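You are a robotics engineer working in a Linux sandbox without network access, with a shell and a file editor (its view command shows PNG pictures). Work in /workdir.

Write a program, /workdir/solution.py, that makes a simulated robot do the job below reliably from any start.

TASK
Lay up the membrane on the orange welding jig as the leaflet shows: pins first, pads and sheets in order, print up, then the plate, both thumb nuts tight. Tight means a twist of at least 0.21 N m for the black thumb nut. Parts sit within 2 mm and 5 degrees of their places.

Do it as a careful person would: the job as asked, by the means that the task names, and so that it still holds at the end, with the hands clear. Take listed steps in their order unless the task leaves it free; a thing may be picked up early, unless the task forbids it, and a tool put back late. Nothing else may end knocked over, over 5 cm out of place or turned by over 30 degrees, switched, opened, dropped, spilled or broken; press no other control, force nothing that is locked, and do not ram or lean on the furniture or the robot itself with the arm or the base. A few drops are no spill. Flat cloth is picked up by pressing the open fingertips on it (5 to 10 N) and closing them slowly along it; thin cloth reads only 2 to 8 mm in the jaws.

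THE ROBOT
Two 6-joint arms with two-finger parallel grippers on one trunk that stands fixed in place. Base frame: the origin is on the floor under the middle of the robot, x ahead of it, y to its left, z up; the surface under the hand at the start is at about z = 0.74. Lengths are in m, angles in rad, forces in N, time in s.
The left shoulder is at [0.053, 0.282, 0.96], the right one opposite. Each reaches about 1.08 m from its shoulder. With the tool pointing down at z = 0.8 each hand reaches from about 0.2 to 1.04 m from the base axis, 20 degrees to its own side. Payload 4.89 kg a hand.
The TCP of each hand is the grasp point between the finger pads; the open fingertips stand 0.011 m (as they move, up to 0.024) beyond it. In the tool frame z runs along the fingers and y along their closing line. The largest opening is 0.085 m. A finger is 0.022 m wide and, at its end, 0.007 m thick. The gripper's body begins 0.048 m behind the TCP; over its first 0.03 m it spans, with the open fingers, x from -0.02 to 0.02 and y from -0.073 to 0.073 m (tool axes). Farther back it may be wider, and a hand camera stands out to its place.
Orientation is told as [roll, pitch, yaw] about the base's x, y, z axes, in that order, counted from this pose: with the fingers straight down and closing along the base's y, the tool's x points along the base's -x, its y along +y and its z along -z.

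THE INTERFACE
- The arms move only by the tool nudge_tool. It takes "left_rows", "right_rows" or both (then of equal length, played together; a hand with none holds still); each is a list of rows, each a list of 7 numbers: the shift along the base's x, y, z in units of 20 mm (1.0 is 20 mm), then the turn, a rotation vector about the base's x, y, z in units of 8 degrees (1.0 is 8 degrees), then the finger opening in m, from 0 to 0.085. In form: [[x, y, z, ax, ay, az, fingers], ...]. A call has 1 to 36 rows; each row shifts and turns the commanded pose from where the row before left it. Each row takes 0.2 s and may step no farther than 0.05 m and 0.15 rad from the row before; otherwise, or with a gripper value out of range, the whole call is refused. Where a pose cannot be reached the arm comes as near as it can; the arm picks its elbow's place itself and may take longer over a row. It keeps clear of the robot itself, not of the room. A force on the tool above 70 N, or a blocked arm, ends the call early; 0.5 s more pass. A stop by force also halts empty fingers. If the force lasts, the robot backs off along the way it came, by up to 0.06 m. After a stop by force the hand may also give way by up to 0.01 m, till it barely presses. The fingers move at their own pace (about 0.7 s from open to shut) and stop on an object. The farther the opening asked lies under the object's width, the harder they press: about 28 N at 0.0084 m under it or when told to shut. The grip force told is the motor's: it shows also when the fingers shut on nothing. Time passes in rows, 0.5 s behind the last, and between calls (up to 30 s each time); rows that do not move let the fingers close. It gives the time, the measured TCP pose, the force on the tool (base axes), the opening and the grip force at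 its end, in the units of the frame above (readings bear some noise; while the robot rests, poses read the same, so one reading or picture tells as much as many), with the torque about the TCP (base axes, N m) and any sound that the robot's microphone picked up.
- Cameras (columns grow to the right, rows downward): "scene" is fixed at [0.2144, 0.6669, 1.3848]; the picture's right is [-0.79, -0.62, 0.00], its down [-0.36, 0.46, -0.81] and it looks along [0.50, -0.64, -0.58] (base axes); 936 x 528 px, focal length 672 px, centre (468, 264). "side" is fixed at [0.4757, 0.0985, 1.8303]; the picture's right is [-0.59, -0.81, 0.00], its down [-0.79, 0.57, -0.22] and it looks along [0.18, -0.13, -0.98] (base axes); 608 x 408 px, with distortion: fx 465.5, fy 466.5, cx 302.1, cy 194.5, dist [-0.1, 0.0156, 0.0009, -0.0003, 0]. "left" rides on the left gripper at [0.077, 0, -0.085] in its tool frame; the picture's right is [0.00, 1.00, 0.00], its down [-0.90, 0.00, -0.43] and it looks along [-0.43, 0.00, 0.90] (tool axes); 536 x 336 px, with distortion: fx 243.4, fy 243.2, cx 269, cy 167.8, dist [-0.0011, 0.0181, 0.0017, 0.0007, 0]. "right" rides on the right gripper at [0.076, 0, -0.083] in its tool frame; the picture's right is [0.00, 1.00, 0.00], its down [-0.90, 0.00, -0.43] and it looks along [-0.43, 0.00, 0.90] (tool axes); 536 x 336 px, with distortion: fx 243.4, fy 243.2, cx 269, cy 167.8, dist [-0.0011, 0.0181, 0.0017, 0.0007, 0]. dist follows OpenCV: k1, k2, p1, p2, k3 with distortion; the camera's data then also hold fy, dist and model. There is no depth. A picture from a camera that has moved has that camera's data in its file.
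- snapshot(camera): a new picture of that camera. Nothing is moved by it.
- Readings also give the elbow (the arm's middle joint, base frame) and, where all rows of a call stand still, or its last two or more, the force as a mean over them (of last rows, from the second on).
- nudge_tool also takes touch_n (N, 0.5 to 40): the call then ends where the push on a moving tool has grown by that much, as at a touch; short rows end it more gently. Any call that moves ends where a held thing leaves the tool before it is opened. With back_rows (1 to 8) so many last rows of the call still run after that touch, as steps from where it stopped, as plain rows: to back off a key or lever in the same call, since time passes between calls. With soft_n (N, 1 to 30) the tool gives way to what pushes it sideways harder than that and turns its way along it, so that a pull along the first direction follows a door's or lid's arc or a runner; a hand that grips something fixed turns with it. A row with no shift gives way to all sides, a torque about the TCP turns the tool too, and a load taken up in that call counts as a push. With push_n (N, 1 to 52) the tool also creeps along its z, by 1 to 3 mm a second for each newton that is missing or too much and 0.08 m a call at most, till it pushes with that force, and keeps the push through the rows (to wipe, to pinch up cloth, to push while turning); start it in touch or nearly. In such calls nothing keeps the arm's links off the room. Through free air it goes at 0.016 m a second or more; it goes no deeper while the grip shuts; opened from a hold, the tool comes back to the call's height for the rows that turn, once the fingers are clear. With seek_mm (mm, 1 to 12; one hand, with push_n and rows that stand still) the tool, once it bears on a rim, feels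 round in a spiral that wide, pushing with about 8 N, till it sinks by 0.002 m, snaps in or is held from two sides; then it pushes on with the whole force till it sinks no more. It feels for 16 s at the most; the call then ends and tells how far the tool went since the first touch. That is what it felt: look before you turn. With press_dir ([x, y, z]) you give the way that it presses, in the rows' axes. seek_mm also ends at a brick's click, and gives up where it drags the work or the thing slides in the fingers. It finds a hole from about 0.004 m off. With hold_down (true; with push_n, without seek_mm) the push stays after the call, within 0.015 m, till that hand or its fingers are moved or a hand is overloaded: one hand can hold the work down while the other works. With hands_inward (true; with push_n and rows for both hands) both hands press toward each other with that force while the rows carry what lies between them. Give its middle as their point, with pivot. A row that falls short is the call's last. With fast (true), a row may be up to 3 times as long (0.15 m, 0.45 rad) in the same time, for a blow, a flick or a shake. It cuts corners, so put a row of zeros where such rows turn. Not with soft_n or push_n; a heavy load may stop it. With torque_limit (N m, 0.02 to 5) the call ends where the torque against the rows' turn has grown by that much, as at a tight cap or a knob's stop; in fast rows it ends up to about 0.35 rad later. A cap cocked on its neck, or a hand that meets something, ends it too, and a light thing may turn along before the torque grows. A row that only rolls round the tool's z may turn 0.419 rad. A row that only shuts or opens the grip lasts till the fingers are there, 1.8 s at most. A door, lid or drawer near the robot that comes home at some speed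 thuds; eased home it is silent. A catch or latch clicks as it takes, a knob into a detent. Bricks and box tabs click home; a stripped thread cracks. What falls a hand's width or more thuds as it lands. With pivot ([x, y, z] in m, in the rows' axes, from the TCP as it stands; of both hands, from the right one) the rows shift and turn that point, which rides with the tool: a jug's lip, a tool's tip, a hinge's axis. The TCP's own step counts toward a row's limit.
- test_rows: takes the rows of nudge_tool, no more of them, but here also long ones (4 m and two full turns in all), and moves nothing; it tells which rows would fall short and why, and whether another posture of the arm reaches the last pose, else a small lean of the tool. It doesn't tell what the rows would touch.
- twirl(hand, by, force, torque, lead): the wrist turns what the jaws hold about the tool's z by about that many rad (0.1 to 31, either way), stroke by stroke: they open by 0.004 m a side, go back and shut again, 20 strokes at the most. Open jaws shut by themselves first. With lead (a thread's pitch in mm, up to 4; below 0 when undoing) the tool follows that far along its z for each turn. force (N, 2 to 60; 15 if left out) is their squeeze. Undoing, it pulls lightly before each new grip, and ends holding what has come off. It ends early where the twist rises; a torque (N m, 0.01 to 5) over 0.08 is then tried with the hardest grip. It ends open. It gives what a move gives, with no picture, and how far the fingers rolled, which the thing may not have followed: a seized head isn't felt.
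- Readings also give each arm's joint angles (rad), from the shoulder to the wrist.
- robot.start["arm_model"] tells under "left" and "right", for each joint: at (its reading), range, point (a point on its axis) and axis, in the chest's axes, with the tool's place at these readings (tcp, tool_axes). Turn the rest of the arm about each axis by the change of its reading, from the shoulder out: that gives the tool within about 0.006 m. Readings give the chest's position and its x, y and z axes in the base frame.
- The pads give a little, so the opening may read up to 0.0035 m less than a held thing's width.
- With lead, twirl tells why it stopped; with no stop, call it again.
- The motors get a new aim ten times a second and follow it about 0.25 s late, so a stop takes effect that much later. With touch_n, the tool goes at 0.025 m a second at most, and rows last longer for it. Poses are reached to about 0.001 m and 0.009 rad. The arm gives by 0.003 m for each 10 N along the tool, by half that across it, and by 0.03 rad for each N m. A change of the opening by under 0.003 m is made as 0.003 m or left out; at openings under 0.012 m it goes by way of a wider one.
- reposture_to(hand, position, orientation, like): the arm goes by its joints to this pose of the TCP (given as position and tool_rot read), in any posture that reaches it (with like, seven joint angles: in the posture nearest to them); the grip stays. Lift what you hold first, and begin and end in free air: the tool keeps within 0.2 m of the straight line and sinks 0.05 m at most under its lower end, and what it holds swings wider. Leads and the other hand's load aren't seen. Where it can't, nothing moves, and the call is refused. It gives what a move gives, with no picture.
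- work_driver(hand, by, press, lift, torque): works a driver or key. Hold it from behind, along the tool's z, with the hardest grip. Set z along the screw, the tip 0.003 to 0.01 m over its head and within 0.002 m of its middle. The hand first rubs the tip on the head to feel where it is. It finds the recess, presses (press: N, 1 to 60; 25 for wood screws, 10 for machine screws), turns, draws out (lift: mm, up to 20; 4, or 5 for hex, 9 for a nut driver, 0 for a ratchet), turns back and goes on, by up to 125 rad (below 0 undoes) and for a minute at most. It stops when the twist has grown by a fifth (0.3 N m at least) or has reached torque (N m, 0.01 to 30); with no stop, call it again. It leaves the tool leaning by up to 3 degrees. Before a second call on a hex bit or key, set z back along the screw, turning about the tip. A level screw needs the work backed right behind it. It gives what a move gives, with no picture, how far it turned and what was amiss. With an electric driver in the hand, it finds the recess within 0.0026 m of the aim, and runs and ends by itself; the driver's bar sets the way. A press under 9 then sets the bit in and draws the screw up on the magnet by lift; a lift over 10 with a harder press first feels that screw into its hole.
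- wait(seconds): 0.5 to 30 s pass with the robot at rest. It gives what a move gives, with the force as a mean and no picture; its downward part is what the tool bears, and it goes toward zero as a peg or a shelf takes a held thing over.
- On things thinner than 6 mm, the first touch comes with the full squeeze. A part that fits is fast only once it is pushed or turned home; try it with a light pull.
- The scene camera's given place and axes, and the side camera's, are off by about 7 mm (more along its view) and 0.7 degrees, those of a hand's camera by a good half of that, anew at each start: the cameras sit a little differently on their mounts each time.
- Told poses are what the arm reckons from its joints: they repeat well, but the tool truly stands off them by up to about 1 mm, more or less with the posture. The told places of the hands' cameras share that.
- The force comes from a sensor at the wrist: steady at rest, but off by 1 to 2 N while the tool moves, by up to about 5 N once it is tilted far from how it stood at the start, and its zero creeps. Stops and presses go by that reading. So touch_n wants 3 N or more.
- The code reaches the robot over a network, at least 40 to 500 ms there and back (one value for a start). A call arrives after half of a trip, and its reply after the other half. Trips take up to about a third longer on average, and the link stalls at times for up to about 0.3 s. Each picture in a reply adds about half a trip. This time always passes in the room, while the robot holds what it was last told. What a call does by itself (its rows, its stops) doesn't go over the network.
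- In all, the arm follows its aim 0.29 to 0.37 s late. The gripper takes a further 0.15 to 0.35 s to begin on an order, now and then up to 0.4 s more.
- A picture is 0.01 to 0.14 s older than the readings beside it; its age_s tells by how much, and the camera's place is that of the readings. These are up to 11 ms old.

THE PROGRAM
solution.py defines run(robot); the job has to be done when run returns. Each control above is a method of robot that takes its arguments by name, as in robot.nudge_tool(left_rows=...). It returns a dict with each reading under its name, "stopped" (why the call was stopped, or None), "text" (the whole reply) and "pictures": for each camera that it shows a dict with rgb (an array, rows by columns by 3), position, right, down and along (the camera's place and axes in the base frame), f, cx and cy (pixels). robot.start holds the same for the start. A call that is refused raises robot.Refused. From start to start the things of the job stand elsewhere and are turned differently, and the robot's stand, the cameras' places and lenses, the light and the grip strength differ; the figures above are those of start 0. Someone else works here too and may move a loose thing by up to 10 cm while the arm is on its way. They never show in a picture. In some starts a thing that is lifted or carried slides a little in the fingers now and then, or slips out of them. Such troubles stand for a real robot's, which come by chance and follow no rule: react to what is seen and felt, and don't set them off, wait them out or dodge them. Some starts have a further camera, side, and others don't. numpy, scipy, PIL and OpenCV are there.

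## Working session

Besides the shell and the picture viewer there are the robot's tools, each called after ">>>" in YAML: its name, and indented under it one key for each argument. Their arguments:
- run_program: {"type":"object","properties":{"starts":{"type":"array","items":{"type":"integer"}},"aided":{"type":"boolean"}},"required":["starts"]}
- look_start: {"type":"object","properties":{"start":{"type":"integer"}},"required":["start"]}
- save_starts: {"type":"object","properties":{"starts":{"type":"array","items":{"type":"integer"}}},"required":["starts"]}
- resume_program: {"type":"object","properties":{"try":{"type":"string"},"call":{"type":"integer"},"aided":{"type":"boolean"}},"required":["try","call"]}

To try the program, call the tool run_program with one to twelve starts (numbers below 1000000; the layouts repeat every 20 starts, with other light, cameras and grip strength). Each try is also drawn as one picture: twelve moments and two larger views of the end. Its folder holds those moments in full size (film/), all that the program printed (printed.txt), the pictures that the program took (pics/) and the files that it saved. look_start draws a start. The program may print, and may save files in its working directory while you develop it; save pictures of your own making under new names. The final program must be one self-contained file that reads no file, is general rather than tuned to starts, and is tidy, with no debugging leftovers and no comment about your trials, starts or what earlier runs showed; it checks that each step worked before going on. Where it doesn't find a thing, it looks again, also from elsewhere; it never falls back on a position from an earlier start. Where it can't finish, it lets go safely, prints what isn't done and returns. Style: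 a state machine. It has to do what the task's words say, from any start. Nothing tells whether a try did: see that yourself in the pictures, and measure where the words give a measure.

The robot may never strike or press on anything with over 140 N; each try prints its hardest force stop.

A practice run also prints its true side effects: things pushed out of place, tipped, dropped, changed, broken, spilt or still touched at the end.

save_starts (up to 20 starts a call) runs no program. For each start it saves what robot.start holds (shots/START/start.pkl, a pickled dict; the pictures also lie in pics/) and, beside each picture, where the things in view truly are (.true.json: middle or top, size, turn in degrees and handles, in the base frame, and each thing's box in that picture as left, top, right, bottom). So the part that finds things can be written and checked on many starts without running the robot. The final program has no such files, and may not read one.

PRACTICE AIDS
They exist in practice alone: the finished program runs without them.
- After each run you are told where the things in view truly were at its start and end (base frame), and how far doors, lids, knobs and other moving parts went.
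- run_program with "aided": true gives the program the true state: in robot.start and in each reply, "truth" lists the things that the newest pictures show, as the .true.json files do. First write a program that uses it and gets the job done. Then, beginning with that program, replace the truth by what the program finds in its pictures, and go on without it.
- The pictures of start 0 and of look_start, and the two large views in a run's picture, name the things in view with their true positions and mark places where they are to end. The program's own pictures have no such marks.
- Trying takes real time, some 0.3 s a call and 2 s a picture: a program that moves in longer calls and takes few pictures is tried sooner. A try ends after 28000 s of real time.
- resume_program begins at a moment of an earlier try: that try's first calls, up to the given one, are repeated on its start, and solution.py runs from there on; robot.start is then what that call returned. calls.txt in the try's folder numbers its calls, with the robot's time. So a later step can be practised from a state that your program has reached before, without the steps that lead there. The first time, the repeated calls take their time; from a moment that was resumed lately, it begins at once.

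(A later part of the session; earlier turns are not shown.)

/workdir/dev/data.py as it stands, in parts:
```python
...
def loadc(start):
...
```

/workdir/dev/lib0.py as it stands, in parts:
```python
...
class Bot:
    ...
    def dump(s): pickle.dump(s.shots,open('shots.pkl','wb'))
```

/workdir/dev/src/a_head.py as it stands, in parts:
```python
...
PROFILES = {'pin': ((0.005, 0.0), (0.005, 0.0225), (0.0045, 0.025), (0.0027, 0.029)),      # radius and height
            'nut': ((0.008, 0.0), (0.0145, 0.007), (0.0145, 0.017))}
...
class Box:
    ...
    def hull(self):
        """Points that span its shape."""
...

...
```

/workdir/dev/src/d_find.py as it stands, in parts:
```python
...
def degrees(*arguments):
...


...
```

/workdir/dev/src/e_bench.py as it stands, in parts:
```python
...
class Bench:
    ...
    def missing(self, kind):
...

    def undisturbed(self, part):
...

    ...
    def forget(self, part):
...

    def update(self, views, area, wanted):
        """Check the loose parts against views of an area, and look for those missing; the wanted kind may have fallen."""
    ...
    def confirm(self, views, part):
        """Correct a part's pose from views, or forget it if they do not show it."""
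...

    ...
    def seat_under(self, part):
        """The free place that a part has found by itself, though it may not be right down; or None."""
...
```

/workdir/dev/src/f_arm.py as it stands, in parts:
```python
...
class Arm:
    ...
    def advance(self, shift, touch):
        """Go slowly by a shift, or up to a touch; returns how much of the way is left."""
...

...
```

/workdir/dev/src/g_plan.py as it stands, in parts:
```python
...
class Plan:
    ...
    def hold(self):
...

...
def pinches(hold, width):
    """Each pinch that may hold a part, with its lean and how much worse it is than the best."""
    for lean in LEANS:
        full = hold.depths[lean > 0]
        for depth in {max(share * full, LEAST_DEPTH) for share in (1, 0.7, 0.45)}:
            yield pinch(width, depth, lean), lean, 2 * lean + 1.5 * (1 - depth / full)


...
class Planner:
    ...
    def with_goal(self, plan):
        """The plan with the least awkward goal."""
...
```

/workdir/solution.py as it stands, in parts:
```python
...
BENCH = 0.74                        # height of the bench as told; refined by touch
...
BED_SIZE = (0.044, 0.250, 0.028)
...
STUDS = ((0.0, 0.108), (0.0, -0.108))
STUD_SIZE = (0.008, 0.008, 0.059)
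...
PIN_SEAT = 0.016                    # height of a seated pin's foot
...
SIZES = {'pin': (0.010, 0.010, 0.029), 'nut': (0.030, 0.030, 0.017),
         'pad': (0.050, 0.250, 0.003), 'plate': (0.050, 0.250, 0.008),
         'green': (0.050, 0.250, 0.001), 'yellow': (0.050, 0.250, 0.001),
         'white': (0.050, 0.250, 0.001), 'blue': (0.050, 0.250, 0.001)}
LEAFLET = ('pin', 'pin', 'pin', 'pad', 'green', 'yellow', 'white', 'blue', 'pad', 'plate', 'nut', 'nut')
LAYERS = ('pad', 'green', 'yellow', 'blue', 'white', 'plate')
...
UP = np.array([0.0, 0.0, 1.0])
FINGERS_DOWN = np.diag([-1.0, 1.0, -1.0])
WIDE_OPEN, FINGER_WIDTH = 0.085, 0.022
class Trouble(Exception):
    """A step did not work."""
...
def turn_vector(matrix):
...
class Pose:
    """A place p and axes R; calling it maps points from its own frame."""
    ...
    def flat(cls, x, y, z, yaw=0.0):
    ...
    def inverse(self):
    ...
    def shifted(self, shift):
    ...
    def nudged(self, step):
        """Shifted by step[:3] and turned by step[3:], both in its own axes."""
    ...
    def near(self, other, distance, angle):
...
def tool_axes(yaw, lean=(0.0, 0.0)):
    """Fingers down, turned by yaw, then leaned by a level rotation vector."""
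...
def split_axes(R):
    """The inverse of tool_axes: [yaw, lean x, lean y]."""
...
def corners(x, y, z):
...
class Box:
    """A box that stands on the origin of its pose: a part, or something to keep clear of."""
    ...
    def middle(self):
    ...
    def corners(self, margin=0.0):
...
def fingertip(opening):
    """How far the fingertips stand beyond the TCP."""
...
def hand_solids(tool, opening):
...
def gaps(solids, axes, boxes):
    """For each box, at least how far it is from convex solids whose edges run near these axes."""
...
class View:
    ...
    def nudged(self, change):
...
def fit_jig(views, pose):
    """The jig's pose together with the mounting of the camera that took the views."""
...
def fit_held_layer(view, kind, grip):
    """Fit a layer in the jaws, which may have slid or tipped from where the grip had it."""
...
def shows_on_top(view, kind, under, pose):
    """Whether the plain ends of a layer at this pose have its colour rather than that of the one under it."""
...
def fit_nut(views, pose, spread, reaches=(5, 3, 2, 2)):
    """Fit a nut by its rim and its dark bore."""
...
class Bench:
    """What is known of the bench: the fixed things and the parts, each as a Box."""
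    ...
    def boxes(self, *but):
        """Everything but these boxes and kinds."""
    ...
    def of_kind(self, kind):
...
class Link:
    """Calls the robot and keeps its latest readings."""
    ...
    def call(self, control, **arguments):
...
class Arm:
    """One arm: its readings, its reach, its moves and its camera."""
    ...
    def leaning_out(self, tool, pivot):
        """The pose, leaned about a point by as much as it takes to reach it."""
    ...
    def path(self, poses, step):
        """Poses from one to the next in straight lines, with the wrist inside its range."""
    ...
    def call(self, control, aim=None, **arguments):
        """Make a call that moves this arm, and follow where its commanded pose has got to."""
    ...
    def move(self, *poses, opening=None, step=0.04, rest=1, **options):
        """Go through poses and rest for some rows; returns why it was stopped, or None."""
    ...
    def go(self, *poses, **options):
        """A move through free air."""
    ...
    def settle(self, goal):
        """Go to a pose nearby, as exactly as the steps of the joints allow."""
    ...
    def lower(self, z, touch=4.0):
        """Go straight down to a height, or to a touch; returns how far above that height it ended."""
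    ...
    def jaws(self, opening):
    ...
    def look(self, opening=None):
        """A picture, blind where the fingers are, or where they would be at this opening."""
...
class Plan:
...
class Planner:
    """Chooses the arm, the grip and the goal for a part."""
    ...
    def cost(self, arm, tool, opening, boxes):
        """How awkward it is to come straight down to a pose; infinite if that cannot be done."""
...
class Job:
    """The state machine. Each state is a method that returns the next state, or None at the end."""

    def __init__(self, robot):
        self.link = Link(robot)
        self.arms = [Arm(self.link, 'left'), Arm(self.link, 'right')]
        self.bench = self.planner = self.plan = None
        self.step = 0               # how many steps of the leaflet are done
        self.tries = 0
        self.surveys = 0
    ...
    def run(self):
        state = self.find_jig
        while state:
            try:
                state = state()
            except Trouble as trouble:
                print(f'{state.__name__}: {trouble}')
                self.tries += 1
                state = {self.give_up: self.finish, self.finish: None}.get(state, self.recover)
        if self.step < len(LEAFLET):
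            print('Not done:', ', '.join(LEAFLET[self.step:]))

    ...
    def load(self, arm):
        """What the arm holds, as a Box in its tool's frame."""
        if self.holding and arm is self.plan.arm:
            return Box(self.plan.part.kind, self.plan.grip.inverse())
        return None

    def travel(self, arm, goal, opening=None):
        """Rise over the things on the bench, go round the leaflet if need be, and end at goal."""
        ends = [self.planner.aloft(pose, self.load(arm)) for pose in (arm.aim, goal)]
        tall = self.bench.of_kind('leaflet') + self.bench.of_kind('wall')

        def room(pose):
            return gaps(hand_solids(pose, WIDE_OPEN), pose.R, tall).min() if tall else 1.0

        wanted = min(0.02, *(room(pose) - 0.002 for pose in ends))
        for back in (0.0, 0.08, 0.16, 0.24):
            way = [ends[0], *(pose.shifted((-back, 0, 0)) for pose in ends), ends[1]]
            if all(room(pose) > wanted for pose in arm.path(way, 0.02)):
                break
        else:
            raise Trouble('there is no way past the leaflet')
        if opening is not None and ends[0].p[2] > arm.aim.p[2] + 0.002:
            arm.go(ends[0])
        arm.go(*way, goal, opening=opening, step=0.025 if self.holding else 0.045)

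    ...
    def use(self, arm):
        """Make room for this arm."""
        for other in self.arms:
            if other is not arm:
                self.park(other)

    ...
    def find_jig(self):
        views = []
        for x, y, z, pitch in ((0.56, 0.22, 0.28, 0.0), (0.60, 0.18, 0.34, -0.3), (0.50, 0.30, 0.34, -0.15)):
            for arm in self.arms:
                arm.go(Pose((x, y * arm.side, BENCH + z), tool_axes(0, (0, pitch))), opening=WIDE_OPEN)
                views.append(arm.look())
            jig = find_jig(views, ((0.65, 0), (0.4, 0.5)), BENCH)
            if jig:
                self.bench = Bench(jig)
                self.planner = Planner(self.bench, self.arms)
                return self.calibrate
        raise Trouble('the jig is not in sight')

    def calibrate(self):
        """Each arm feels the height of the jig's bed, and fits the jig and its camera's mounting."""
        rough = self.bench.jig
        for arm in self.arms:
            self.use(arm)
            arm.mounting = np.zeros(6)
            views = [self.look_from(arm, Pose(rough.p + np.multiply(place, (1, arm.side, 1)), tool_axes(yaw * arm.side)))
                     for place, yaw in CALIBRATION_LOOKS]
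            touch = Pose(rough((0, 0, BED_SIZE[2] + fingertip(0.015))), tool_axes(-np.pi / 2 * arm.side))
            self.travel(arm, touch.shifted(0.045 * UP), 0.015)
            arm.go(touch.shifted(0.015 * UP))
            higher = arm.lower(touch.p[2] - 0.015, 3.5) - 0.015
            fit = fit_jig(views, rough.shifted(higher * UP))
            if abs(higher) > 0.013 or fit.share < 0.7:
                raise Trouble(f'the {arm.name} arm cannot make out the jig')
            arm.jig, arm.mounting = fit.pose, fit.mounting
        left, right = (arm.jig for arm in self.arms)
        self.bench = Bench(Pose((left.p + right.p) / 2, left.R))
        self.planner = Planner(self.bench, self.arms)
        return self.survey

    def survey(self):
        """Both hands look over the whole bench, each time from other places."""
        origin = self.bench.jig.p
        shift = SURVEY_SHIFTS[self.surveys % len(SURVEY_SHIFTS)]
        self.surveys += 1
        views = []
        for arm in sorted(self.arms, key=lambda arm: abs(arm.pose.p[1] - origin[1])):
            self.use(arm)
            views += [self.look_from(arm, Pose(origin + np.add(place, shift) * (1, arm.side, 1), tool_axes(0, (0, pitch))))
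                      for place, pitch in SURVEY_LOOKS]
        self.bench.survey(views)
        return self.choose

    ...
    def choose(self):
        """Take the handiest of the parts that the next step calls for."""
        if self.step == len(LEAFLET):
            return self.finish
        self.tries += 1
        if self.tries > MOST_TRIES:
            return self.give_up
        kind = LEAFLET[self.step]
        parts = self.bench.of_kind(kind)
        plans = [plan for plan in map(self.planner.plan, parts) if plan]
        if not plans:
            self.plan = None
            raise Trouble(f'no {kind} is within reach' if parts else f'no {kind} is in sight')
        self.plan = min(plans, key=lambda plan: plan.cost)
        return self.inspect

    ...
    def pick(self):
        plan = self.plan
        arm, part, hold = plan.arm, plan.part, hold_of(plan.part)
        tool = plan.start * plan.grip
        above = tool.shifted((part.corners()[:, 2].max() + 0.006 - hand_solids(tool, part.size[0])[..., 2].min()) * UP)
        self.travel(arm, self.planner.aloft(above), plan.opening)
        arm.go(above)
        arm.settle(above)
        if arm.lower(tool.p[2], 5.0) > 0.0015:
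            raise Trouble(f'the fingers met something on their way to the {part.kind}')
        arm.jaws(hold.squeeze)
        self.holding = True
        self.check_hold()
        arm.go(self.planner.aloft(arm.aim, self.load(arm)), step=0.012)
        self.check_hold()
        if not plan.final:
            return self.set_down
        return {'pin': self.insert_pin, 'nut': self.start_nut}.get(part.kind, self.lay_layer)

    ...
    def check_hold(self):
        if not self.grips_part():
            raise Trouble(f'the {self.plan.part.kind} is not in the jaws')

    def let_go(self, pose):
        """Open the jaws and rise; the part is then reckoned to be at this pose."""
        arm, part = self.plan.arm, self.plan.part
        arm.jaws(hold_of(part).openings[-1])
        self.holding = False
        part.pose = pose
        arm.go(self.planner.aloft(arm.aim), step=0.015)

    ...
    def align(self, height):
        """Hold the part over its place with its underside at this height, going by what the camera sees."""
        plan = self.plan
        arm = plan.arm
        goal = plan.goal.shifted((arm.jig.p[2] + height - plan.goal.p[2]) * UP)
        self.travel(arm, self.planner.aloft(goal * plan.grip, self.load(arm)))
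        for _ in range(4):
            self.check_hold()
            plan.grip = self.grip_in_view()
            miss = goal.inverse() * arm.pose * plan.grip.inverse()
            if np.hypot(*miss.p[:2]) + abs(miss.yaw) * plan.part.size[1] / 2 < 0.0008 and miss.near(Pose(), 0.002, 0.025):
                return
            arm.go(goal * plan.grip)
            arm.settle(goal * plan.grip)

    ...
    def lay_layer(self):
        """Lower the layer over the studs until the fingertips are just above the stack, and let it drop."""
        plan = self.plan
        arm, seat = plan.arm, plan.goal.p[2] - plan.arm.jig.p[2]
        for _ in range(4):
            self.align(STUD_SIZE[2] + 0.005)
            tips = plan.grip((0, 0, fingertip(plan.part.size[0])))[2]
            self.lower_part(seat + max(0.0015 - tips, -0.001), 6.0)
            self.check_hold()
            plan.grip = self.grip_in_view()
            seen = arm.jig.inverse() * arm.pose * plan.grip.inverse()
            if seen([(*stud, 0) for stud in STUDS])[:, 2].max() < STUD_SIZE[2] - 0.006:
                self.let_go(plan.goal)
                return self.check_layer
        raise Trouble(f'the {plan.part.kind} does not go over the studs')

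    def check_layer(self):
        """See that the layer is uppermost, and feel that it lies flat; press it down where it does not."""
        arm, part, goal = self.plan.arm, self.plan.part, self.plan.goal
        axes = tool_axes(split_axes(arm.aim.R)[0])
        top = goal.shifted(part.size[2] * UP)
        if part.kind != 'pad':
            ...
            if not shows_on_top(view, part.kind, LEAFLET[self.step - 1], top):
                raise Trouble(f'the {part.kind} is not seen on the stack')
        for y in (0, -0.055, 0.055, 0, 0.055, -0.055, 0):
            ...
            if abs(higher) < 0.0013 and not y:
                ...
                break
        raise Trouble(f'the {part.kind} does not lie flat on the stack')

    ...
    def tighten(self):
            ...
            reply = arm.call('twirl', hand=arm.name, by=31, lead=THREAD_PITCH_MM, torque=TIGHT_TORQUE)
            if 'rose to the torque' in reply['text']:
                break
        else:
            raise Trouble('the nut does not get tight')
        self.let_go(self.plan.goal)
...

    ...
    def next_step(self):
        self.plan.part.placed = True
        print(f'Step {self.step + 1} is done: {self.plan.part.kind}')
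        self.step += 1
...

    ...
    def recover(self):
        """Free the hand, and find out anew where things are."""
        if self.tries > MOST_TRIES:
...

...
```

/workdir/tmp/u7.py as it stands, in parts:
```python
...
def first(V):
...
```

```bash
cd /workdir && cat > dev/src/h_job.py <<'P'


# ---------------------------------------------------------------- the job

# Where a hand looks from, for the left hand: its place relative to the jig and its yaw or pitch.
CALIBRATION_LOOKS = (((0, 0, 0.135), 0.0), ((0, -0.07, 0.125), np.pi / 2), ((0, 0, 0.16), -0.8),
                     ((0, 0.07, 0.125), -np.pi / 2), ((0, 0.10, 0.095), -np.pi / 2))
SURVEY_LOOKS = (((-0.15, 0.09, 0.20), 0.0), ((0.0, 0.09, 0.20), 0.0), ((0.14, 0.09, 0.19), 0.0),
                ((0.22, 0.30, 0.20), -0.3), ((0.14, 0.30, 0.19), 0.0), ((0.0, 0.30, 0.20), 0.0),
                ((-0.15, 0.30, 0.20), 0.0))
SURVEY_SHIFTS = ((0, 0, 0), (0.03, -0.07, -0.02), (-0.06, 0.05, -0.02))
SEARCH_LOOKS = ((0.07, 0.05), (-0.02, 0.05), (-0.11, 0.05), (-0.11, -0.05), (-0.02, -0.05), (0.07, -0.05))
GATE = 0.25                 # how far along the jig's axis a layer is still clear of the studs
THREAD_PITCH_MM, TIGHT_TORQUE = 1.25, 0.30
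MOST_TRIES = 16             # in one step of the leaflet


class Job:
    """The state machine. Each state is a method that returns the next state, or None at the end."""

    def __init__(self, robot):
        self.link = Link(robot)
        self.arms = [Arm(self.link, 'left'), Arm(self.link, 'right')]
        self.bench = self.planner = self.plan = None
        self.step = 0           # how many steps of the leaflet are done
        self.tries = self.surveys = 0
        self.holding = False
        self.focus = None       # the place to look at if there is trouble
        self.failed = None      # the state that had trouble last

    def run(self):
        state = self.find_jig
        while state:
            try:
                state = state()
            except (Trouble, ValueError, cv2.error) as trouble:
                print(f'{state.__name__}: {trouble}')
                self.tries += 1
                self.failed = state
                state = None if state == self.finish else self.finish if state == self.recover else self.recover
        if self.step < len(LEAFLET):
            print('Not done:', ', '.join(LEAFLET[self.step:]))

    # ------------------------------------------------------------ getting about

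    def load(self, arm):
        """What the arm holds, as a Box in its tool's frame."""
        if self.holding and arm is self.plan.arm:
            return Box(self.plan.part.kind, self.plan.held.inverse())
        return None

    def aloft(self, arm, tool):
        return self.planner.aloft(tool, self.load(arm))

    def travel(self, arm, goal, opening=None):
        """Rise over the things on the bench, go round the leaflet if need be, and end at goal."""
        ends = [self.aloft(arm, pose) for pose in (arm.aim, goal)]
        tall = self.bench.of_kind('leaflet') + self.bench.of_kind('wall')
        load = self.load(arm)

        def room(pose):
            solids = [*hand_solids(pose, WIDE_OPEN), *([pose(load.corners())] if load else [])]
            return gaps(np.array(solids), pose.R, tall).min() if tall else 1.0

        wanted = min(0.02, *(room(pose) - 0.002 for pose in ends))
        for back in (0.0, 0.08, 0.16, 0.24):
            way = [ends[0], *(pose.shifted((-back, 0, 0)) for pose in ends), ends[1]]
            if all(room(pose) > wanted for pose in arm.path(way, 0.02)):
                break
        else:
            raise Trouble('there is no way past the leaflet')
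        if opening is not None and ends[0].p[2] > arm.aim.p[2] + 0.002:
            arm.go(ends[0])
        arm.go(*way, goal, opening=opening, step=0.025 if load else 0.045)

    def park(self, arm):
        goal = Pose((0.46, 0.44 * arm.side + self.bench.jig.p[1] / 2, self.bench.height + 0.24), tool_axes(0))
        if np.linalg.norm(arm.pose.p - goal.p) > 0.02:
            self.travel(arm, goal)

    def use(self, arm):
        """Make room for this arm."""
        for other in self.arms:
            if other is not arm:
                self.park(other)

    def nearest_arm(self, point):
        return min(self.arms, key=lambda arm: abs(arm.pose.p[1] - point[1]))

    def looks(self, arm, poses, at=None):
        """Views from as many of these poses as the arm gets to; it leans about a point to reach far ones."""
        self.use(arm)
        views = []
        for pose in poses:
            pose = self.aloft(arm, arm.leaning_out(pose, pose.p if at is None else at))
            if self.planner.cost(arm, pose, (WIDE_OPEN,), self.bench.boxes()) < np.inf:
                self.travel(arm, pose, WIDE_OPEN)
                views.append(arm.look())
        return views

    def feel(self, arm, point, force=4.0, reach=0.004):
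        """How much higher than a point the end of a shut finger meets something."""
        axes = tool_axes(np.copysign(np.pi / 2, split_axes(arm.aim.R)[0]))
        touch = Pose(point + fingertip(0.0) * UP + 0.004 * axes[:, 1], axes)
        self.travel(arm, touch.shifted((reach + 0.025) * UP), 0.0)
        higher = arm.lower(touch.p[2] - reach, force) - reach
        arm.go(self.aloft(arm, arm.aim))
        return higher

    # ------------------------------------------------------------ states: getting to know the bench

    def find_jig(self):
        views = []
        for x, y, z, pitch in ((0.56, 0.22, 0.28, 0.0), (0.60, 0.18, 0.34, -0.3), (0.50, 0.30, 0.34, -0.15)):
            for arm in self.arms:
                arm.go(Pose((x, y * arm.side, BENCH + z), tool_axes(0, (0, pitch))), opening=WIDE_OPEN)
                views.append(arm.look())
            jig = find_jig(views, ((0.65, 0), (0.4, 0.5)), BENCH)
            if jig:
                self.bench = Bench(jig)
                self.planner = Planner(self.bench)
                return self.calibrate
        raise Trouble('the jig is not in sight')

    def calibrate(self):
        """Each arm feels the height of the jig's bed, and fits the jig and its camera's mounting."""
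        rough = self.bench.jig
        for arm in self.arms:
            arm.mounting = np.zeros(6)
            views = self.looks(arm, [Pose(rough.p + np.multiply(place, (1, arm.side, 1)), tool_axes(yaw * arm.side))
                                     for place, yaw in CALIBRATION_LOOKS])
            higher = self.feel(arm, rough(BED_SIZE[2] * UP), reach=0.015)
            fit = fit_jig(views, rough.shifted(higher * UP))
            if abs(higher) > 0.013 or fit.share < 0.7:
                raise Trouble(f'the {arm.name} arm cannot make out the jig')
            arm.jig, arm.mounting = fit.pose, fit.mounting
        left, right = (arm.jig for arm in self.arms)
        self.bench = Bench(Pose((left.p + right.p) / 2, left.R))
        self.planner = Planner(self.bench)
        return self.survey

    def survey(self):
        """Both hands look over the whole bench, each time from other places."""
        origin = self.bench.jig.p
        shift = SURVEY_SHIFTS[self.surveys % len(SURVEY_SHIFTS)]
        self.surveys += 1
        views = []
        for arm in sorted(self.arms, key=lambda arm: abs(arm.pose.p[1] - origin[1])):
            views += self.looks(arm, [Pose(origin + np.add(place, shift) * (1, arm.side, 1), tool_axes(0, (0, pitch)))
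                                      for place, pitch in SURVEY_LOOKS])
        self.bench.update(views, self.bench.whole, LEAFLET[self.step])
        return self.choose

    def search(self):
        """Look round the place of the last trouble."""
        kind, (x, y, _) = LEAFLET[self.step], self.focus
        spin = Pose.flat(x, y, self.bench.height + 0.15, 0.25 * (self.tries % 3 - 1))
        views = self.looks(self.nearest_arm(self.focus), [spin * Pose((*place, 0), FINGERS_DOWN) for place in SEARCH_LOOKS])
        self.bench.update(views, ((x, y), (0.25 if kind in LAYERS else 0.14,) * 2), kind)
        return self.survey if self.bench.missing(kind) else self.choose

    # ------------------------------------------------------------ states: taking a part

    def choose(self):
        """Take a part that the next step calls for: one that has strayed, else the handiest."""
        if self.step == len(LEAFLET) or self.tries > MOST_TRIES:
            return self.finish
        self.tries += 1
        kind = LEAFLET[self.step]
        parts = sorted(self.bench.of_kind(kind), key=self.bench.undisturbed)
        self.focus = parts[0].middle if parts else None
        seat = self.bench.seat_under(parts[0]) if parts and kind != 'nut' else None
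        check = self.check_pin if kind == 'pin' else self.check_layer
        if seat is not None and self.failed != check:
            arm = self.nearest_arm(self.focus)
            self.use(arm)
            self.plan = Plan(parts[0], arm=arm, goal=arm.jig * Pose(seat))
            return check
        plans = [self.planner.plan(part, self.arms) for part in parts]
        self.plan = min(plans, key=lambda plan: plan.cost + 100 * self.bench.undisturbed(plan.part), default=None)
        if not plans or self.plan.cost == np.inf:
            raise Trouble(f'no {kind} can be gripped' if parts else f'no {kind} is in sight')
        return self.inspect

    def inspect(self):
        """Look at the part from close by, and plan the grip anew on what is seen."""
        arm, part = self.plan.arm, self.plan.part
        self.focus = part.middle
        tool = self.plan.start * self.plan.grip
        poses = [tool.nudged((x, y, -0.075, 0, 0, 0)) for x, y in ((-0.05, 0.03), (-0.01, -0.04), (0, 0))]
        if not self.bench.confirm(self.looks(arm, poses, part.middle), part):
            raise Trouble(f'the {part.kind} is not where it seemed to be')
        self.plan = self.planner.plan(part, [arm])
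        return self.pick if self.plan.cost < np.inf else self.choose

    def pick(self):
        plan = self.plan
        arm, part, way = plan.arm, plan.part, plan.way
        tool = plan.start * plan.grip
        self.planner.failures.append(tool)
        rise = (part.hull() @ way).max() + 0.006 - (hand_solids(tool, plan.width) @ way).min()
        above = tool.shifted(rise * way)
        self.travel(arm, self.aloft(arm, above), plan.opening)
        arm.go(above)
        arm.settle(above)
        if arm.advance(-rise * way, 5.0) > 0.0015:
            raise Trouble(f'the fingers met something on their way to the {part.kind}')
        if plan.pressing:
            arm.move(rest=5, push_n=3)
            arm.move(opening=plan.width - plan.hold.squeeze, rest=6, push_n=3)
        arm.jaws(plan.width - plan.hold.squeeze)
        self.holding, plan.held = True, plan.grip
        self.check_hold()
        self.planner.failures.pop()
        seat = self.bench.seat_under(part) if part.kind == 'nut' else None
        if seat is not None:
            plan.goal = arm.jig * Pose(seat)
            return self.tighten
        if plan.rest is not None:
            return self.set_down
        return {'pin': self.insert_pin, 'nut': self.start_nut}.get(part.kind, self.carry_layer)

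    def grips_part(self):
        return abs(self.plan.arm.width - self.plan.width) < 0.002

    def check_hold(self):
        if not self.grips_part():
            raise Trouble(f'the {self.plan.part.kind} is not in the jaws')

    def carry(self, tool):
        """Lift the part gently, and bring it over a pose of the tool."""
        arm = self.plan.arm
        arm.go(self.aloft(arm, arm.aim), step=0.012)
        self.check_hold()
        self.travel(arm, self.aloft(arm, tool))

    def look_at_grip(self):
        """See how the part sits in the jaws; they hide a pin."""
        self.check_hold()
        plan = self.plan
        kind = plan.part.kind
        if kind != 'pin':
            view = plan.arm.look(0.075)
            if kind == 'nut':
                fit = fit_nut([view], view.tool * plan.held.inverse(), (0.0005, 0.002, 0.0003, 0, 0, 0))
            else:
                fit = fit_held_layer(view, kind, plan.held)
            if fit.share > 0.45:
                plan.held = fit.pose.inverse() * view.tool

    def held_pose(self):
        """The pose of the part in the jaws, in the jig's frame."""
        arm = self.plan.arm
        return arm.jig.inverse() * arm.pose * self.plan.held.inverse()

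    def let_go(self, pose):
        """Open the jaws and rise; the part is then reckoned to be at this pose."""
        plan = self.plan
        self.holding, plan.part.pose, self.focus = False, pose, pose.p
        plan.arm.jaws(plan.width + plan.hold.room[-1])
        plan.arm.go(self.aloft(plan.arm, plan.arm.aim), step=0.015)

    def set_down(self):
        """Put the part where it can be gripped anew."""
        plan = self.plan
        tool = plan.goal * plan.grip
        self.carry(tool)
        plan.arm.go(tool.shifted(0.015 * UP))
        plan.arm.lower(tool.p[2] - 0.002, 3.5)
        self.check_hold()
        self.let_go(plan.goal)
        return self.choose

    # ------------------------------------------------------------ states: fitting a part

    def tool_for(self, pose):
        """The tool's pose that puts the part in the jaws at a pose in the jig's frame."""
        plan = self.plan
        tool = plan.arm.jig * pose * plan.held
        if self.planner.cost(plan.arm, tool, (plan.width,), self.bench.boxes(plan.part)) == np.inf:
            raise Trouble(f'the {plan.part.kind} sits too crookedly in the jaws')
        return tool

    def align(self, height):
        """Hold the part over its place with its underside at this height, going by what the camera sees."""
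        plan = self.plan
        goal = plan.arm.jig.inverse() * plan.goal
        goal.p[2] = height
        for _ in range(4):
            self.look_at_grip()
            miss = goal.inverse() * self.held_pose()
            if np.hypot(*miss.p[:2]) + abs(miss.yaw) * plan.part.size[1] / 2 < 0.0008 and miss.near(Pose(), 0.002, 0.025):
                return
            tool = self.tool_for(goal)
            plan.arm.go(tool)
            plan.arm.settle(tool)

    def sink(self, height, touch, slack):
        """Lower a pin or nut to a height on the jig, feeling round for the hole if it stops short by more than a slack."""
        arm = self.plan.arm
        arm.lower(arm.pose.p[2] + height - self.held_pose().p[2], touch)
        self.check_hold()
        if self.held_pose().p[2] > height + slack:
            arm.move(rest=3, push_n=10, seek_mm=4)
        if self.held_pose().p[2] > height + slack:
            raise Trouble(f'the {self.plan.part.kind} does not go home')

    def insert_pin(self):
        plan = self.plan
        self.carry(plan.goal * plan.grip)
        self.align(BED_SIZE[2] + 0.004)
        self.sink(PIN_SEAT - 0.002, 6.0, 0.006)
        self.let_go(plan.goal)
        return self.check_pin

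    def check_pin(self):
        if abs(self.feel(self.plan.arm, self.plan.goal(SIZES['pin'][2] * UP))) > 0.002:
            raise Trouble('the pin is not felt in its bushing')
        return self.next_step

    def carry_layer(self):
        """From a rack, a layer is kept low over the bars and then over the jig's axis, so that it cannot fall far."""
        plan = self.plan
        arm, start = plan.arm, self.held_pose()
        if plan.part.kind == 'plate' or abs(start.p[1]) < GATE - 0.02 or not start.near(Pose(start.p), 1, 0.2):
            self.carry(plan.goal * plan.grip)
            return self.lay_layer
        x, y, z = start.p + 0.02 * UP
        gate = np.copysign(GATE, y)
        way = (Pose((x, y, z), start.R), Pose((x, gate, z)), Pose((0, gate, z)))
        arm.go(*(arm.jig * pose * plan.held for pose in way), step=0.02)
        self.look_at_grip()
        arm.go(*(self.tool_for(Pose((0, y, STUD_SIZE[2] + 0.012))) for y in (gate, 0)), step=0.025)
        return self.lay_layer

    def lay_layer(self):
        """Lower the layer over the studs until the fingertips are just above the stack, and let it settle."""
        plan = self.plan
        arm = plan.arm
        for _ in range(4):
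            self.align(STUD_SIZE[2] + 0.005)
            above = arm.aim
            tips = hand_solids(arm.pose, plan.width)[..., 2].min()
            lowest = min(tips - 0.0015, arm.jig(self.held_pose().p)[2] + 0.001)
            arm.lower(arm.pose.p[2] + plan.goal.p[2] - lowest, 6.0)
            self.look_at_grip()
            if self.held_pose()([(*stud, 0) for stud in STUDS])[:, 2].max() < STUD_SIZE[2] - 0.006:
                self.let_go(plan.goal)
                return self.check_layer
            arm.go(above.shifted(0.01 * UP), step=0.012)
        raise Trouble(f'the {plan.part.kind} does not go over the studs')

    def check_layer(self):
        """See that the layer is uppermost, and feel that it lies flat; press it down where it does not."""
        arm, part, goal = self.plan.arm, self.plan.part, self.plan.goal
        top = goal.shifted(part.size[2] * UP)
        if part.kind != 'pad':
            over = Pose(goal.p + 0.09 * UP, tool_axes(np.copysign(np.pi / 2, split_axes(arm.aim.R)[0])))
            views = self.looks(arm, [over.nudged((0.035, 0, 0, 0, 0, 0))], goal.p)
            if not any(shows_on_top(view, part.kind, LEAFLET[self.step - 1], top) for view in views):
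                raise Trouble(f'the {part.kind} is not seen on the stack')
        for y in (0, -0.055, 0.055, 0, 0.055, -0.055, 0):
            higher = self.feel(arm, top((0, y, 0)), 8.0 if y else 4.0)
            if abs(higher) < 0.0013 and not y:
                return self.next_step
            if not -0.002 < higher < 0.012:
                break
        raise Trouble(f'the {part.kind} does not lie flat on the stack')

    def start_nut(self):
        self.carry(self.plan.goal * self.plan.grip)
        self.align(STUD_SIZE[2] + 0.004)
        self.sink(STUD_SIZE[2] - 0.009, 4.0, 0.007)
        return self.tighten

    def tighten(self):
        plan = self.plan
        self.holding, plan.part.pose, self.focus = False, plan.goal, plan.goal.p
        for _ in range(6):
            reply = plan.arm.call('twirl', hand=plan.arm.name, by=31, lead=THREAD_PITCH_MM, torque=TIGHT_TORQUE)
            if 'rose to the torque' in reply['text']:
                self.let_go(plan.goal)
                return self.check_nut
        raise Trouble('the nut does not get tight')

    def check_nut(self):
        if abs(self.feel(self.plan.arm, self.plan.goal((0, 0, SIZES['nut'][2])))) > 0.002:
            raise Trouble('the nut is not felt down on the plate')
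        return self.next_step

    def next_step(self):
        self.plan.part.pose, self.plan.part.placed = self.plan.goal, True
        print(f'Step {self.step + 1} is done: {self.plan.part.kind}')
        self.step += 1
        self.tries, self.failed, self.planner.failures = 0, None, []
        return self.choose

    # ------------------------------------------------------------ states: trouble and the end

    def recover(self):
        """Free the hand, and find out anew where things are."""
        plan = self.plan
        if self.holding:
            plan.arm.jaws(plan.arm.opening)
            if self.grips_part():
                return self.release if self.failed == self.set_down else self.put_back
            self.bench.forget(plan.part)
            self.let_go(plan.arm.pose * plan.held.inverse())
        if self.tries > MOST_TRIES:
            return self.finish
        if not all(arm.jig for arm in self.arms):
            return self.calibrate if self.bench else self.find_jig
        return self.survey if self.focus is None or self.failed == self.search else self.search

    def put_back(self):
        """A layer goes back to where it was, and a pin or nut to a free spot."""
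        plan = self.plan
        aside = self.planner.with_goal(replace(plan, rest=0.0)) if plan.part.kind in PROFILES else None
        plan.goal = aside.goal if aside and aside.cost < np.inf else plan.start
        return self.set_down

    def release(self):
        """Put the part down on whatever is under it."""
        plan = self.plan
        arm = plan.arm
        arm.lower(arm.pose.p[2] + self.bench.height - arm.pose(self.load(arm).corners())[:, 2].min(), 3.5)
        self.bench.forget(plan.part)
        self.let_go(arm.pose * plan.held.inverse())
        return self.recover

    def finish(self):
        if self.bench:
            for arm in self.arms:
                self.park(arm)
        return None


def run(robot):
    Job(robot).run()
P
cat > dev/build.sh <<'P'
#!/bin/bash
# dev/build.sh [final | dev EXTRA.py ...]  -> solution.py
cd /workdir
cat dev/src/[a-h]_*.py > solution.py
if [ "$1" != final ]; then
cat dev/debug.py >> solution.py
shift; for f in "$@"; do cat $f >> solution.py; done
fi
python3 -m pyflakes solution.py 2>/dev/null || python3 -m py_compile solution.py
P
cat > dev/debug.py <<'P'


# ======== dev only
import pickle, traceback, time as _time
_LOG=open('log.txt','w'); _SH=[]; _ST={'state':'','truth':[],'job':None}; _VERBOSE=True; _DROP={'rate':0,'left':None,'rng':None,'n':0}
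np.set_printoptions(precision=4,suppress=True,linewidth=200)
def _log(*a): _print(*a,file=_LOG); _LOG.flush()
_print=print
_call=Link.call
def _inject(self,k):
    job=_ST['job']; key=[a for a in k if a.endswith('rows')]
    if not (job and job.holding and _DROP['left'] is not None and key) or 'seek_mm' in k or 'push_n' in k: return None
    rows=k[key[0]]; moving=[i for i,r in enumerate(rows) if np.abs(r[:6]).max()>1e-6]
    w=0.3 if 'touch_n' in k else 1.0
    if len(moving)*w<=_DROP['left']: _DROP['left']-=len(moving)*w; return None
    i=moving[int(_DROP['left']/w)]; _DROP['left']=None; o=rows[0][6]; wide=job.plan.width+0.008
    _call(self,'nudge_tool',**{key[0]:rows[:i+1]+[[0]*6+[o]]})
    _call(self,'nudge_tool',**{key[0]:[[0]*6+[wide]]*3})
    r=_call(self,'nudge_tool',**{key[0]:[[0]*6+[o]]*2}); r['stopped']='INJECTED DROP'; _DROP['n']+=1
    _log('!! INJECT',job.plan.part.kind,'at',job.held_pose().p.round(3)); return r
def _dcall(self,control,**k):
    r=(_inject(self,k) if control=='nudge_tool' else None) or _call(self,control,**k)
    if r.get('truth'): _ST['truth']=r['truth']
    if control!='snapshot':
        h='left' if 'left_rows' in k or k.get('hand')=='left' else 'right'
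        extra=[l for l in r['text'].split('\n') if not l.startswith(('left_','right_','chest','time_s','truth')) and 'joints allow' not in l]
        opts={a:b for a,b in k.items() if not a.endswith('rows')}
        if opts or extra or _VERBOSE: _log(f"   {r['time_s']:.0f} {h[0]} {control} n={len(k.get(h+'_rows',[]))} {opts} p={r[h+'_position']} rot={r[h+'_tool_rot']} F={r[h+'_wrist_force']} T={r[h+'_wrist_torque']} w={r[h+'_gripper_width']} {r[h+'_gripper_force']} {' | '.join(extra)[:330]}")
    else: _ST['pic']=r['pictures'][k['camera']]
    return r
Link.call=_dcall
_look=Arm.look
def _dlook(self,*a):
    v=_look(self,*a); p=dict(_ST['pic']); p['rgb']=cv2.imencode('.png',p['rgb'])[1]; job=_ST['job']
    held=job.plan.held if job.holding else None
    _SH.append(dict(pic=p,tag=_ST['state'],hand=self.name,tool=(v.tool.p,v.tool.R),w=v.opening,truth=self.link.reply.get('truth') or [],t=self.link.reply['time_s'],mount=self.mounting.copy(),step=job.step,held=held and (held.p,held.R),parts=job.bench and [(b.kind,b.pose.p,b.pose.R,b.placed) for b in job.bench.parts]))
    _log(f"   look #{len(_SH)-1}")
    return v
Arm.look=_dlook
def _near(kind,p):
    T=[t for t in _ST['truth'] if kind in t['name'] and (kind=='pin')==('register' in t['name'])]
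    if not T: return ''
    t=min(T,key=lambda t:np.linalg.norm(p-t['centre'])); return f"truth {t['centre']} yaw {t['yaw']} tilt {t['tilt']} err {((p-t['centre'])*1000).round(1)}"
def _part(p): return f"{p.kind} {p.middle.round(4)} tilt {np.degrees(p.pose.tilt):.0f} yaw {np.degrees(p.pose.yaw if p.kind in LAYERS else p.pose.hinge):.0f}"
def _desc(p):
    if p.grip is None: return f"{_part(p.part)} NO GRIP {_near(p.part.kind,p.part.middle)}"
    t=p.start*p.grip; g=p.goal*p.grip
    return f"{_part(p.part)} {p.arm.name} c{p.cost:.1f} o{p.opening:.3f}{' PRESS' if p.pressing else ''} g{(p.grip.p*1000).round()} ang{np.degrees(split_axes(t.R)).round()} -> {'seat' if p.rest is None else f'rest{p.rest:.1f}'} {p.goal.p.round(3)} ang{np.degrees(split_axes(g.R)).round()} {_near(p.part.kind,p.part.middle)}"
_refit=Bench.refit
def _drefit(self,views,part):
    a=_part(part); s=_refit(self,views,part); _ST['refit']=f"{a} -> {_part(part)} score {s:.2f}"; return s
Bench.refit=_drefit
_confirm=Bench.confirm
def _dconfirm(self,views,part):
    ok=_confirm(self,views,part)
    if not ok or _ST['state']=='inspect': _log('   confirm',ok,len(views),_ST['refit'],_near(part.kind,part.middle))
    return ok
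Bench.confirm=_dconfirm
for _f in ('fit_held_layer','fit_nut'):
    def _w(f):
        def g(*a): _ST['fit']=r=f(*a); return r
        return g
    globals()[_f]=_w(globals()[_f])
_lag=Job.look_at_grip
def _dlag(self):
    before=self.plan.held; _ST['fit']=None; _lag(self); s=_ST['fit']
    if s:
        d=before*self.plan.arm.pose.inverse()*s.pose
        _log(f"   inhand share {s.share:.2f} n {s.count} d {(d.p*1000).round(1)} rot {np.degrees(turn_vector(d.R)).round(2)} {_near(self.plan.part.kind,Box(self.plan.part.kind,s.pose).middle)}")
Job.look_at_grip=_dlag
_feel=Job.feel
def _dfeel(self,*a,**k):
    h=_feel(self,*a,**k); _log(f"   feel {_ST['state']} {LEAFLET[self.step]} {h*1000:.1f}"); return h
Job.feel=_dfeel
def _wrap(name):
    f=getattr(Job,name)
    def g(self):
        _ST['state']=name; _ST['job']=self; t=_time.process_time(); _log(f"== {self.link.reply['time_s']:.0f} step {self.step} {name}")
        try: r=f(self)
        except Trouble as e:
            _log('!! TROUBLE',name,e)
            if name=='choose': _log('   parts',[_part(p)+' '+_near(p.kind,p.middle) for p in self.bench.of_kind(LEAFLET[self.step])])
            raise
        except Exception: _log('!! EXC',traceback.format_exc()); raise
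        if name=='pick' and _DROP['rate']:
            kind=self.plan.part.kind; rate=_DROP['rate'].get(kind,_DROP['rate'].get('sheet',0)) if self.tries<3 else 0
            _DROP['left']=_DROP['rng'].uniform(0.5,{'pin':16,'nut':18,'plate':18}.get(kind,26)) if _DROP['rng'].random()<rate else None
        if name in('choose','inspect') and self.plan and r.__name__!='finish': _log('   plan',_desc(self.plan),f'cpu {_time.process_time()-t:.1f}')
        if name=='calibrate': _log('   cal',[(a.jig.p,round(np.degrees(a.jig.yaw),2),(a.mounting*1000).round(1)) for a in self.arms])
        if name in('survey','search'): _log('   parts',[_part(p) for p in self.bench.parts if not p.placed and (name=='survey' or not self.bench.undisturbed(p))],'missing',[k for k in SIZES if self.bench.missing(k)],f'cpu {_time.process_time()-t:.1f}')
        return r
    g.__name__=name; setattr(Job,name,g)
for _n in 'find_jig calibrate survey search choose inspect pick set_down insert_pin check_pin carry_layer lay_layer check_layer start_nut tighten check_nut next_step recover put_back release finish'.split(): _wrap(_n)
def print(*a,**k):
    if k or not str(a[0]).startswith('Step'): _print(f"[{_ST['job'].step}]",*(str(x)[:110] for x in a),**k)
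def run(robot):
    job=Job(robot); _DROP['rng']=np.random.default_rng(int(robot.start['pictures']['scene']['rgb'].astype(int).sum())%100000)
    try: job.run()
    finally:
        pickle.dump(dict(shots=_SH,jigs={a.name:(a.jig.p,a.jig.R) for a in job.arms if a.jig}),open('data.pkl','wb'))
        _print('steps',job.step,'t',round(job.link.reply['time_s']),'cpu',round(_time.process_time()),'injected',_DROP['n'])
P
dev/build.sh dev; python3 -m pyflakes --version; ls shots/0
```

```text
pics
start.pkl
python3.13: No module named pyflakes
```

```bash
cd /workdir && cat > tmp/p1.py <<'P'
from u7 import *
import sys,types
def arms(jig,s=0):
    st=pickle.load(open(f'/workdir/shots/{s}/start.pkl','rb')); link=Link(types.SimpleNamespace(start=st))
    A=[Arm(link,'left'),Arm(link,'right')]
    for a in A: a.jig=jig
    return A
def part(p): return f"{p.kind} {p.middle.round(3)} tilt {np.degrees(p.pose.tilt):.0f}"
def desc(p):
    if p.grip is None: return f"{part(p.part)} NO GRIP"
    t=p.start*p.grip; g=p.goal*p.grip
    return f"{part(p.part)} {p.arm.name} c{p.cost:.1f} o{p.opening:.3f}{' PRESS' if p.pressing else ''} g{(p.grip.p*1000).round()} ang{np.degrees(split_axes(t.R)).round()} -> {'seat' if p.rest is None else f'rest{p.rest:.1f}'} {p.goal.p.round(3)} ang{np.degrees(split_axes(g.R)).round()}"
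def cached(s):
    fn=f'/workdir/tmp/b2_{s}.pkl'
    if not os.path.exists(fn):
        J,V,T=loadc(s); b=first(V); b.first_views=[]; pickle.dump(b,open(fn,'wb'))
    return pickle.load(open(fn,'rb'))
if __name__=='__main__':
  for s in map(int,sys.argv[1:]):
    b=cached(s); A=arms(b.jig,s%20); P=Planner(b); print('start',s)
    for kind in LEAFLET:
        if not b.of_kind(kind): print('   none',kind); continue
        for k in range(4):
            t=time.time(); plans=[P.plan(p,A) for p in b.of_kind(kind)]; p=min(plans,key=lambda p:p.cost+100*b.undisturbed(p.part))
            if p.cost>2.2 or time.time()-t>4 or s==20: print('  ',desc(p),f'{time.time()-t:.1f}s')
            if p.cost==np.inf: break
            p.part.pose=p.goal
            if p.rest is None: p.part.placed=True; break
P
(tmp/py tmp/p1.py 20 21 22 23 24 25 26 27 > tmp/o1.txt 2>&1 & tmp/py tmp/p1.py 28 29 30 31 32 34 36 50 > tmp/o2.txt 2>&1; wait); cat tmp/o1.txt tmp/o2.txt
```

```text
start 20
Traceback (most recent call last):
  File "/workdir/tmp/p1.py", line 24, in <module>
    t=time.time(); plans=[P.plan(p,A) for p in b.of_kind(kind)]; p=min(plans,key=lambda p:p.cost+100*b.undisturbed(p.part))
                          ~~~~~~^^^^^
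  File "/workdir/tmp/sol.py", line 1327, in plan
    for grip, arm in product(sorted(grips, key=lambda grip: grip.cost), arms):
                             ~~~~~~^^^^^^^^^^^^^^^^^^^^^^^^^^^^^^^^^^^
  File "/workdir/tmp/sol.py", line 1232, in round_grips
    rests = [0.0] * (tilt < 0.6 or on_bench) + [np.pi / 2] * (tilt >= 0.6)
            ~~~~~~^~~~~~~~~~~~~~~~~~~~~~~~~~
TypeError: can't multiply sequence by non-int of type 'numpy.bool'
start 28
Traceback (most recent call last):
  File "/workdir/tmp/p1.py", line 24, in <module>
    t=time.time(); plans=[P.plan(p,A) for p in b.of_kind(kind)]; p=min(plans,key=lambda p:p.cost+100*b.undisturbed(p.part))
                          ~~~~~~^^^^^
  File "/workdir/tmp/sol.py", line 1327, in plan
    for grip, arm in product(sorted(grips, key=lambda grip: grip.cost), arms):
                             ~~~~~~^^^^^^^^^^^^^^^^^^^^^^^^^^^^^^^^^^^
  File "/workdir/tmp/sol.py", line 1232, in round_grips
    rests = [0.0] * (tilt < 0.6 or on_bench) + [np.pi / 2] * (tilt >= 0.6)
            ~~~~~~^~~~~~~~~~~~~~~~~~~~~~~~~~
TypeError: can't multiply sequence by non-int of type 'numpy.bool'
```

```bash
cd /workdir && python3 - <<'P'
p='/workdir/dev/src/g_plan.py'; s=open(p).read()
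s=s.replace("rests = [0.0] * (tilt < 0.6 or on_bench) + [np.pi / 2] * (tilt >= 0.6)","rests = [0.0] if tilt < 0.6 else [0.0, np.pi / 2] if on_bench else [np.pi / 2]")
s=s.replace("full = hold.depths[lean > 0]","full = hold.depths[1 if lean else 0]")
open(p,'w').write(s)
P
(tmp/py tmp/p1.py 20 21 22 23 24 25 26 27 > tmp/o1.txt 2>&1 & sleep 2; tmp/py tmp/p1.py 28 29 30 31 32 34 36 50 > tmp/o2.txt 2>&1; wait); cat tmp/o1.txt tmp/o2.txt
```

```text
start 20
   pin [ 0.803 -0.079  0.756] tilt 0 right c0.8 o0.024 g[-0.  0. 39.] ang[20.  0.  0.] -> seat [ 0.719 -0.065  0.756] ang[70.  0.  0.] 1.6s
   pin [0.861 0.146 0.754] tilt 0 left c1.0 o0.024 g[-0.  0. 39.] ang[-40.   0.   0.] -> seat [0.731 0.099 0.756] ang[-40.   0.   0.] 0.8s
   pin [0.851 0.021 0.756] tilt 0 left c1.8 o0.024 g[-0.  0. 39.] ang[-20.   0.   0.] -> seat [0.707 0.099 0.756] ang[30.  0.  0.] 0.3s
   pad [ 0.782 -0.28   0.77 ] tilt 0 right c1.8 o0.064 g[ -0. -32.  13.] ang[89.  0.  0.] -> seat [0.719 0.017 0.768] ang[90.  0.  0.] 1.3s
   green [ 0.864 -0.278  0.769] tilt 0 right c1.7 o0.064 g[ -0. -32.  13.] ang[89.  0.  0.] -> seat [0.719 0.017 0.771] ang[90.  0.  0.] 0.6s
   yellow [0.863 0.31  0.769] tilt 0 left c1.7 o0.064 g[-0. 32. 13.] ang[-89.  -0.   0.] -> seat [0.719 0.017 0.772] ang[-90.   0.   0.] 0.6s
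   white [ 0.7   -0.276  0.769] tilt 0 right c1.6 o0.064 g[ -0. -32.  13.] ang[89.  0.  0.] -> seat [0.719 0.017 0.773] ang[90.  0.  0.] 0.5s
   blue [0.699 0.312 0.769] tilt 0 left c1.7 o0.064 g[-0. 32. 13.] ang[-89.  -0.   0.] -> seat [0.719 0.017 0.774] ang[-90.   0.   0.] 0.6s
   pad [0.782 0.314 0.77 ] tilt 0 left c1.6 o0.064 g[-0. 32. 13.] ang[-89.  -0.   0.] -> seat [0.719 0.017 0.775] ang[-90.   0.   0.] 0.5s
   plate [0.909 0.017 0.746] tilt 0 left c2.4 o0.064 g[ 0.  3. 25.] ang[ 89. -29.   0.] -> seat [0.719 0.017 0.778] ang[ 90. -29.   0.] 0.5s
   nut [0.808 0.148 0.75 ] tilt 0 left c0.4 o0.045 g[-0.  0. 29.] ang[-10.   0.   0.] -> seat [0.72  0.125 0.786] ang[-90.   0.   0.] 0.5s
   nut [0.594 0.034 0.749] tilt 0 left c0.6 o0.045 g[-0.  0. 29.] ang[-20.   0.   0.] -> seat [ 0.719 -0.091  0.786] ang[-80.   0.   0.] 0.3s
start 21
start 22
start 23
   pin [ 0.88  -0.034  0.758] tilt 0 right c11.6 o0.024 g[-0.  7. 39.] ang[20.  0.  0.] -> rest0.0 [ 0.66  -0.114  0.74 ] ang[30.  0.  0.] 1.3s
   plate [ 0.941 -0.022  0.744] tilt 0 right c3.5 o0.064 g[-0. -7. 24.] ang[-89.  46.   1.] -> seat [ 0.77  -0.034  0.778] ang[-90.  46.  -0.] 0.4s
start 24
   plate [0.951 0.087 0.745] tilt 0 left c2.7 o0.064 g[ 0.  7. 24.] ang[ 88. -45.   2.] -> seat [0.77  0.068 0.778] ang[ 90. -46.   0.] 0.3s
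   nut [ 0.906 -0.085  0.748] tilt 0 right c11.5 o0.045 g[-0. -3. 27.] ang[-110.   11.   -4.] -> rest0.0 [ 0.64  -0.012  0.74 ] ang[30. -6. 10.] 0.8s
start 25
   plate [0.887 0.054 0.743] tilt 0 left c2.6 o0.064 g[ 0.  4. 24.] ang[ 96. -12.   1.] -> seat [0.719 0.068 0.778] ang[ 90. -11.  -0.] 0.6s
   nut [1.096 0.224 0.749] tilt 0 left c13.6 o0.045 g[-0. -9. 26.] ang[150. -23. -40.] -> rest0.0 [0.589 0.148 0.74 ] ang[ 0.  0. 46.] 0.5s
start 26
   pin [ 0.88  -0.033  0.758] tilt 0 right c11.6 o0.024 g[-0. -4. 37.] ang[-110.   11.   -4.] -> rest0.0 [ 0.64  -0.033  0.74 ] ang[30. -6. 10.] 2.3s
   pin [0.968 0.098 0.755] tilt 0 left c12.3 o0.024 g[-0. -7. 38.] ang[-170.    3.  -20.] -> rest0.0 [0.64  0.047 0.74 ] ang[-30.  10.  17.] 0.9s
   plate [ 0.944 -0.077  0.744] tilt 0 right c2.5 o0.064 g[-0. -3. 25.] ang[-95.  29.  -3.] -> seat [ 0.77  -0.033  0.778] ang[-90.  29.  -0.] 0.4s
   nut [0.977 0.14  0.749] tilt 0 left c12.2 o0.045 g[-0. -6. 28.] ang[150. -10. -17.] -> rest0.0 [0.64  0.047 0.74 ] ang[-30.  10.  17.] 0.7s
start 27
start 28
   pin [0.694 0.051 0.745] tilt 90 right c20.8 o0.024 g[-0. 20. 19.] ang[3. 0. 0.] -> rest1.6 [0.49  0.033 0.745] ang[90.  0.  0.] 0.7s
   pin [0.49  0.047 0.745] tilt 90 right c12.5 o0.024 g[-0. 21. 29.] ang[ 90. -46.   0.] -> rest0.0 [0.49  0.047 0.74 ] ang[ 30.  22. -38.] 0.7s
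start 29
   pin [0.881 0.027 0.757] tilt 0 left c11.9 o0.024 g[-0. -4. 37.] ang[-160.    4.  -11.] -> rest0.0 [0.64  0.028 0.74 ] ang[-30.   6.  10.] 1.2s
   plate [0.947 0.084 0.746] tilt 0 left c2.4 o0.064 g[ 0.  5. 25.] ang[ 89. -37.   1.] -> seat [0.77  0.068 0.778] ang[ 90. -37.   0.] 0.2s
start 30
   pin [0.844 0.203 0.745] tilt 90 left c21.2 o0.024 g[-0. 20. 12.] ang[1. 0. 0.] -> rest1.6 [0.64  0.212 0.745] ang[-90.   0.   0.] 0.2s
   pin [0.64  0.197 0.745] tilt 90 left c12.5 o0.024 g[-0. 21. 29.] ang[-90.  46.  -0.] -> rest0.0 [0.64  0.197 0.74 ] ang[  0.  -0. -44.] 0.5s
   plate [0.94  0.135 0.745] tilt 0 left c2.3 o0.064 g[ 0.  2. 25.] ang[ 89. -20.   0.] -> seat [0.77  0.117 0.778] ang[ 90. -20.  -0.] 0.4s
start 31
start 32
start 34
start 36
   none nut
start 50
   pin [0.844 0.204 0.745] tilt 90 left c21.2 o0.024 g[-0. 20. 12.] ang[0. 0. 0.] -> rest1.6 [0.639 0.212 0.745] ang[-90.   0.   0.] 0.1s
   pin [0.639 0.198 0.745] tilt 90 left c12.5 o0.024 g[-0. 21. 29.] ang[-90.  46.  -0.] -> rest0.0 [0.639 0.198 0.74 ] ang[  0.  -0. -44.] 0.5s
   plate [0.939 0.136 0.744] tilt 0 left c2.3 o0.064 g[ 0.  2. 25.] ang[ 89. -20.   0.] -> seat [0.769 0.118 0.778] ang[ 90. -20.  -0.] 0.4s
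```

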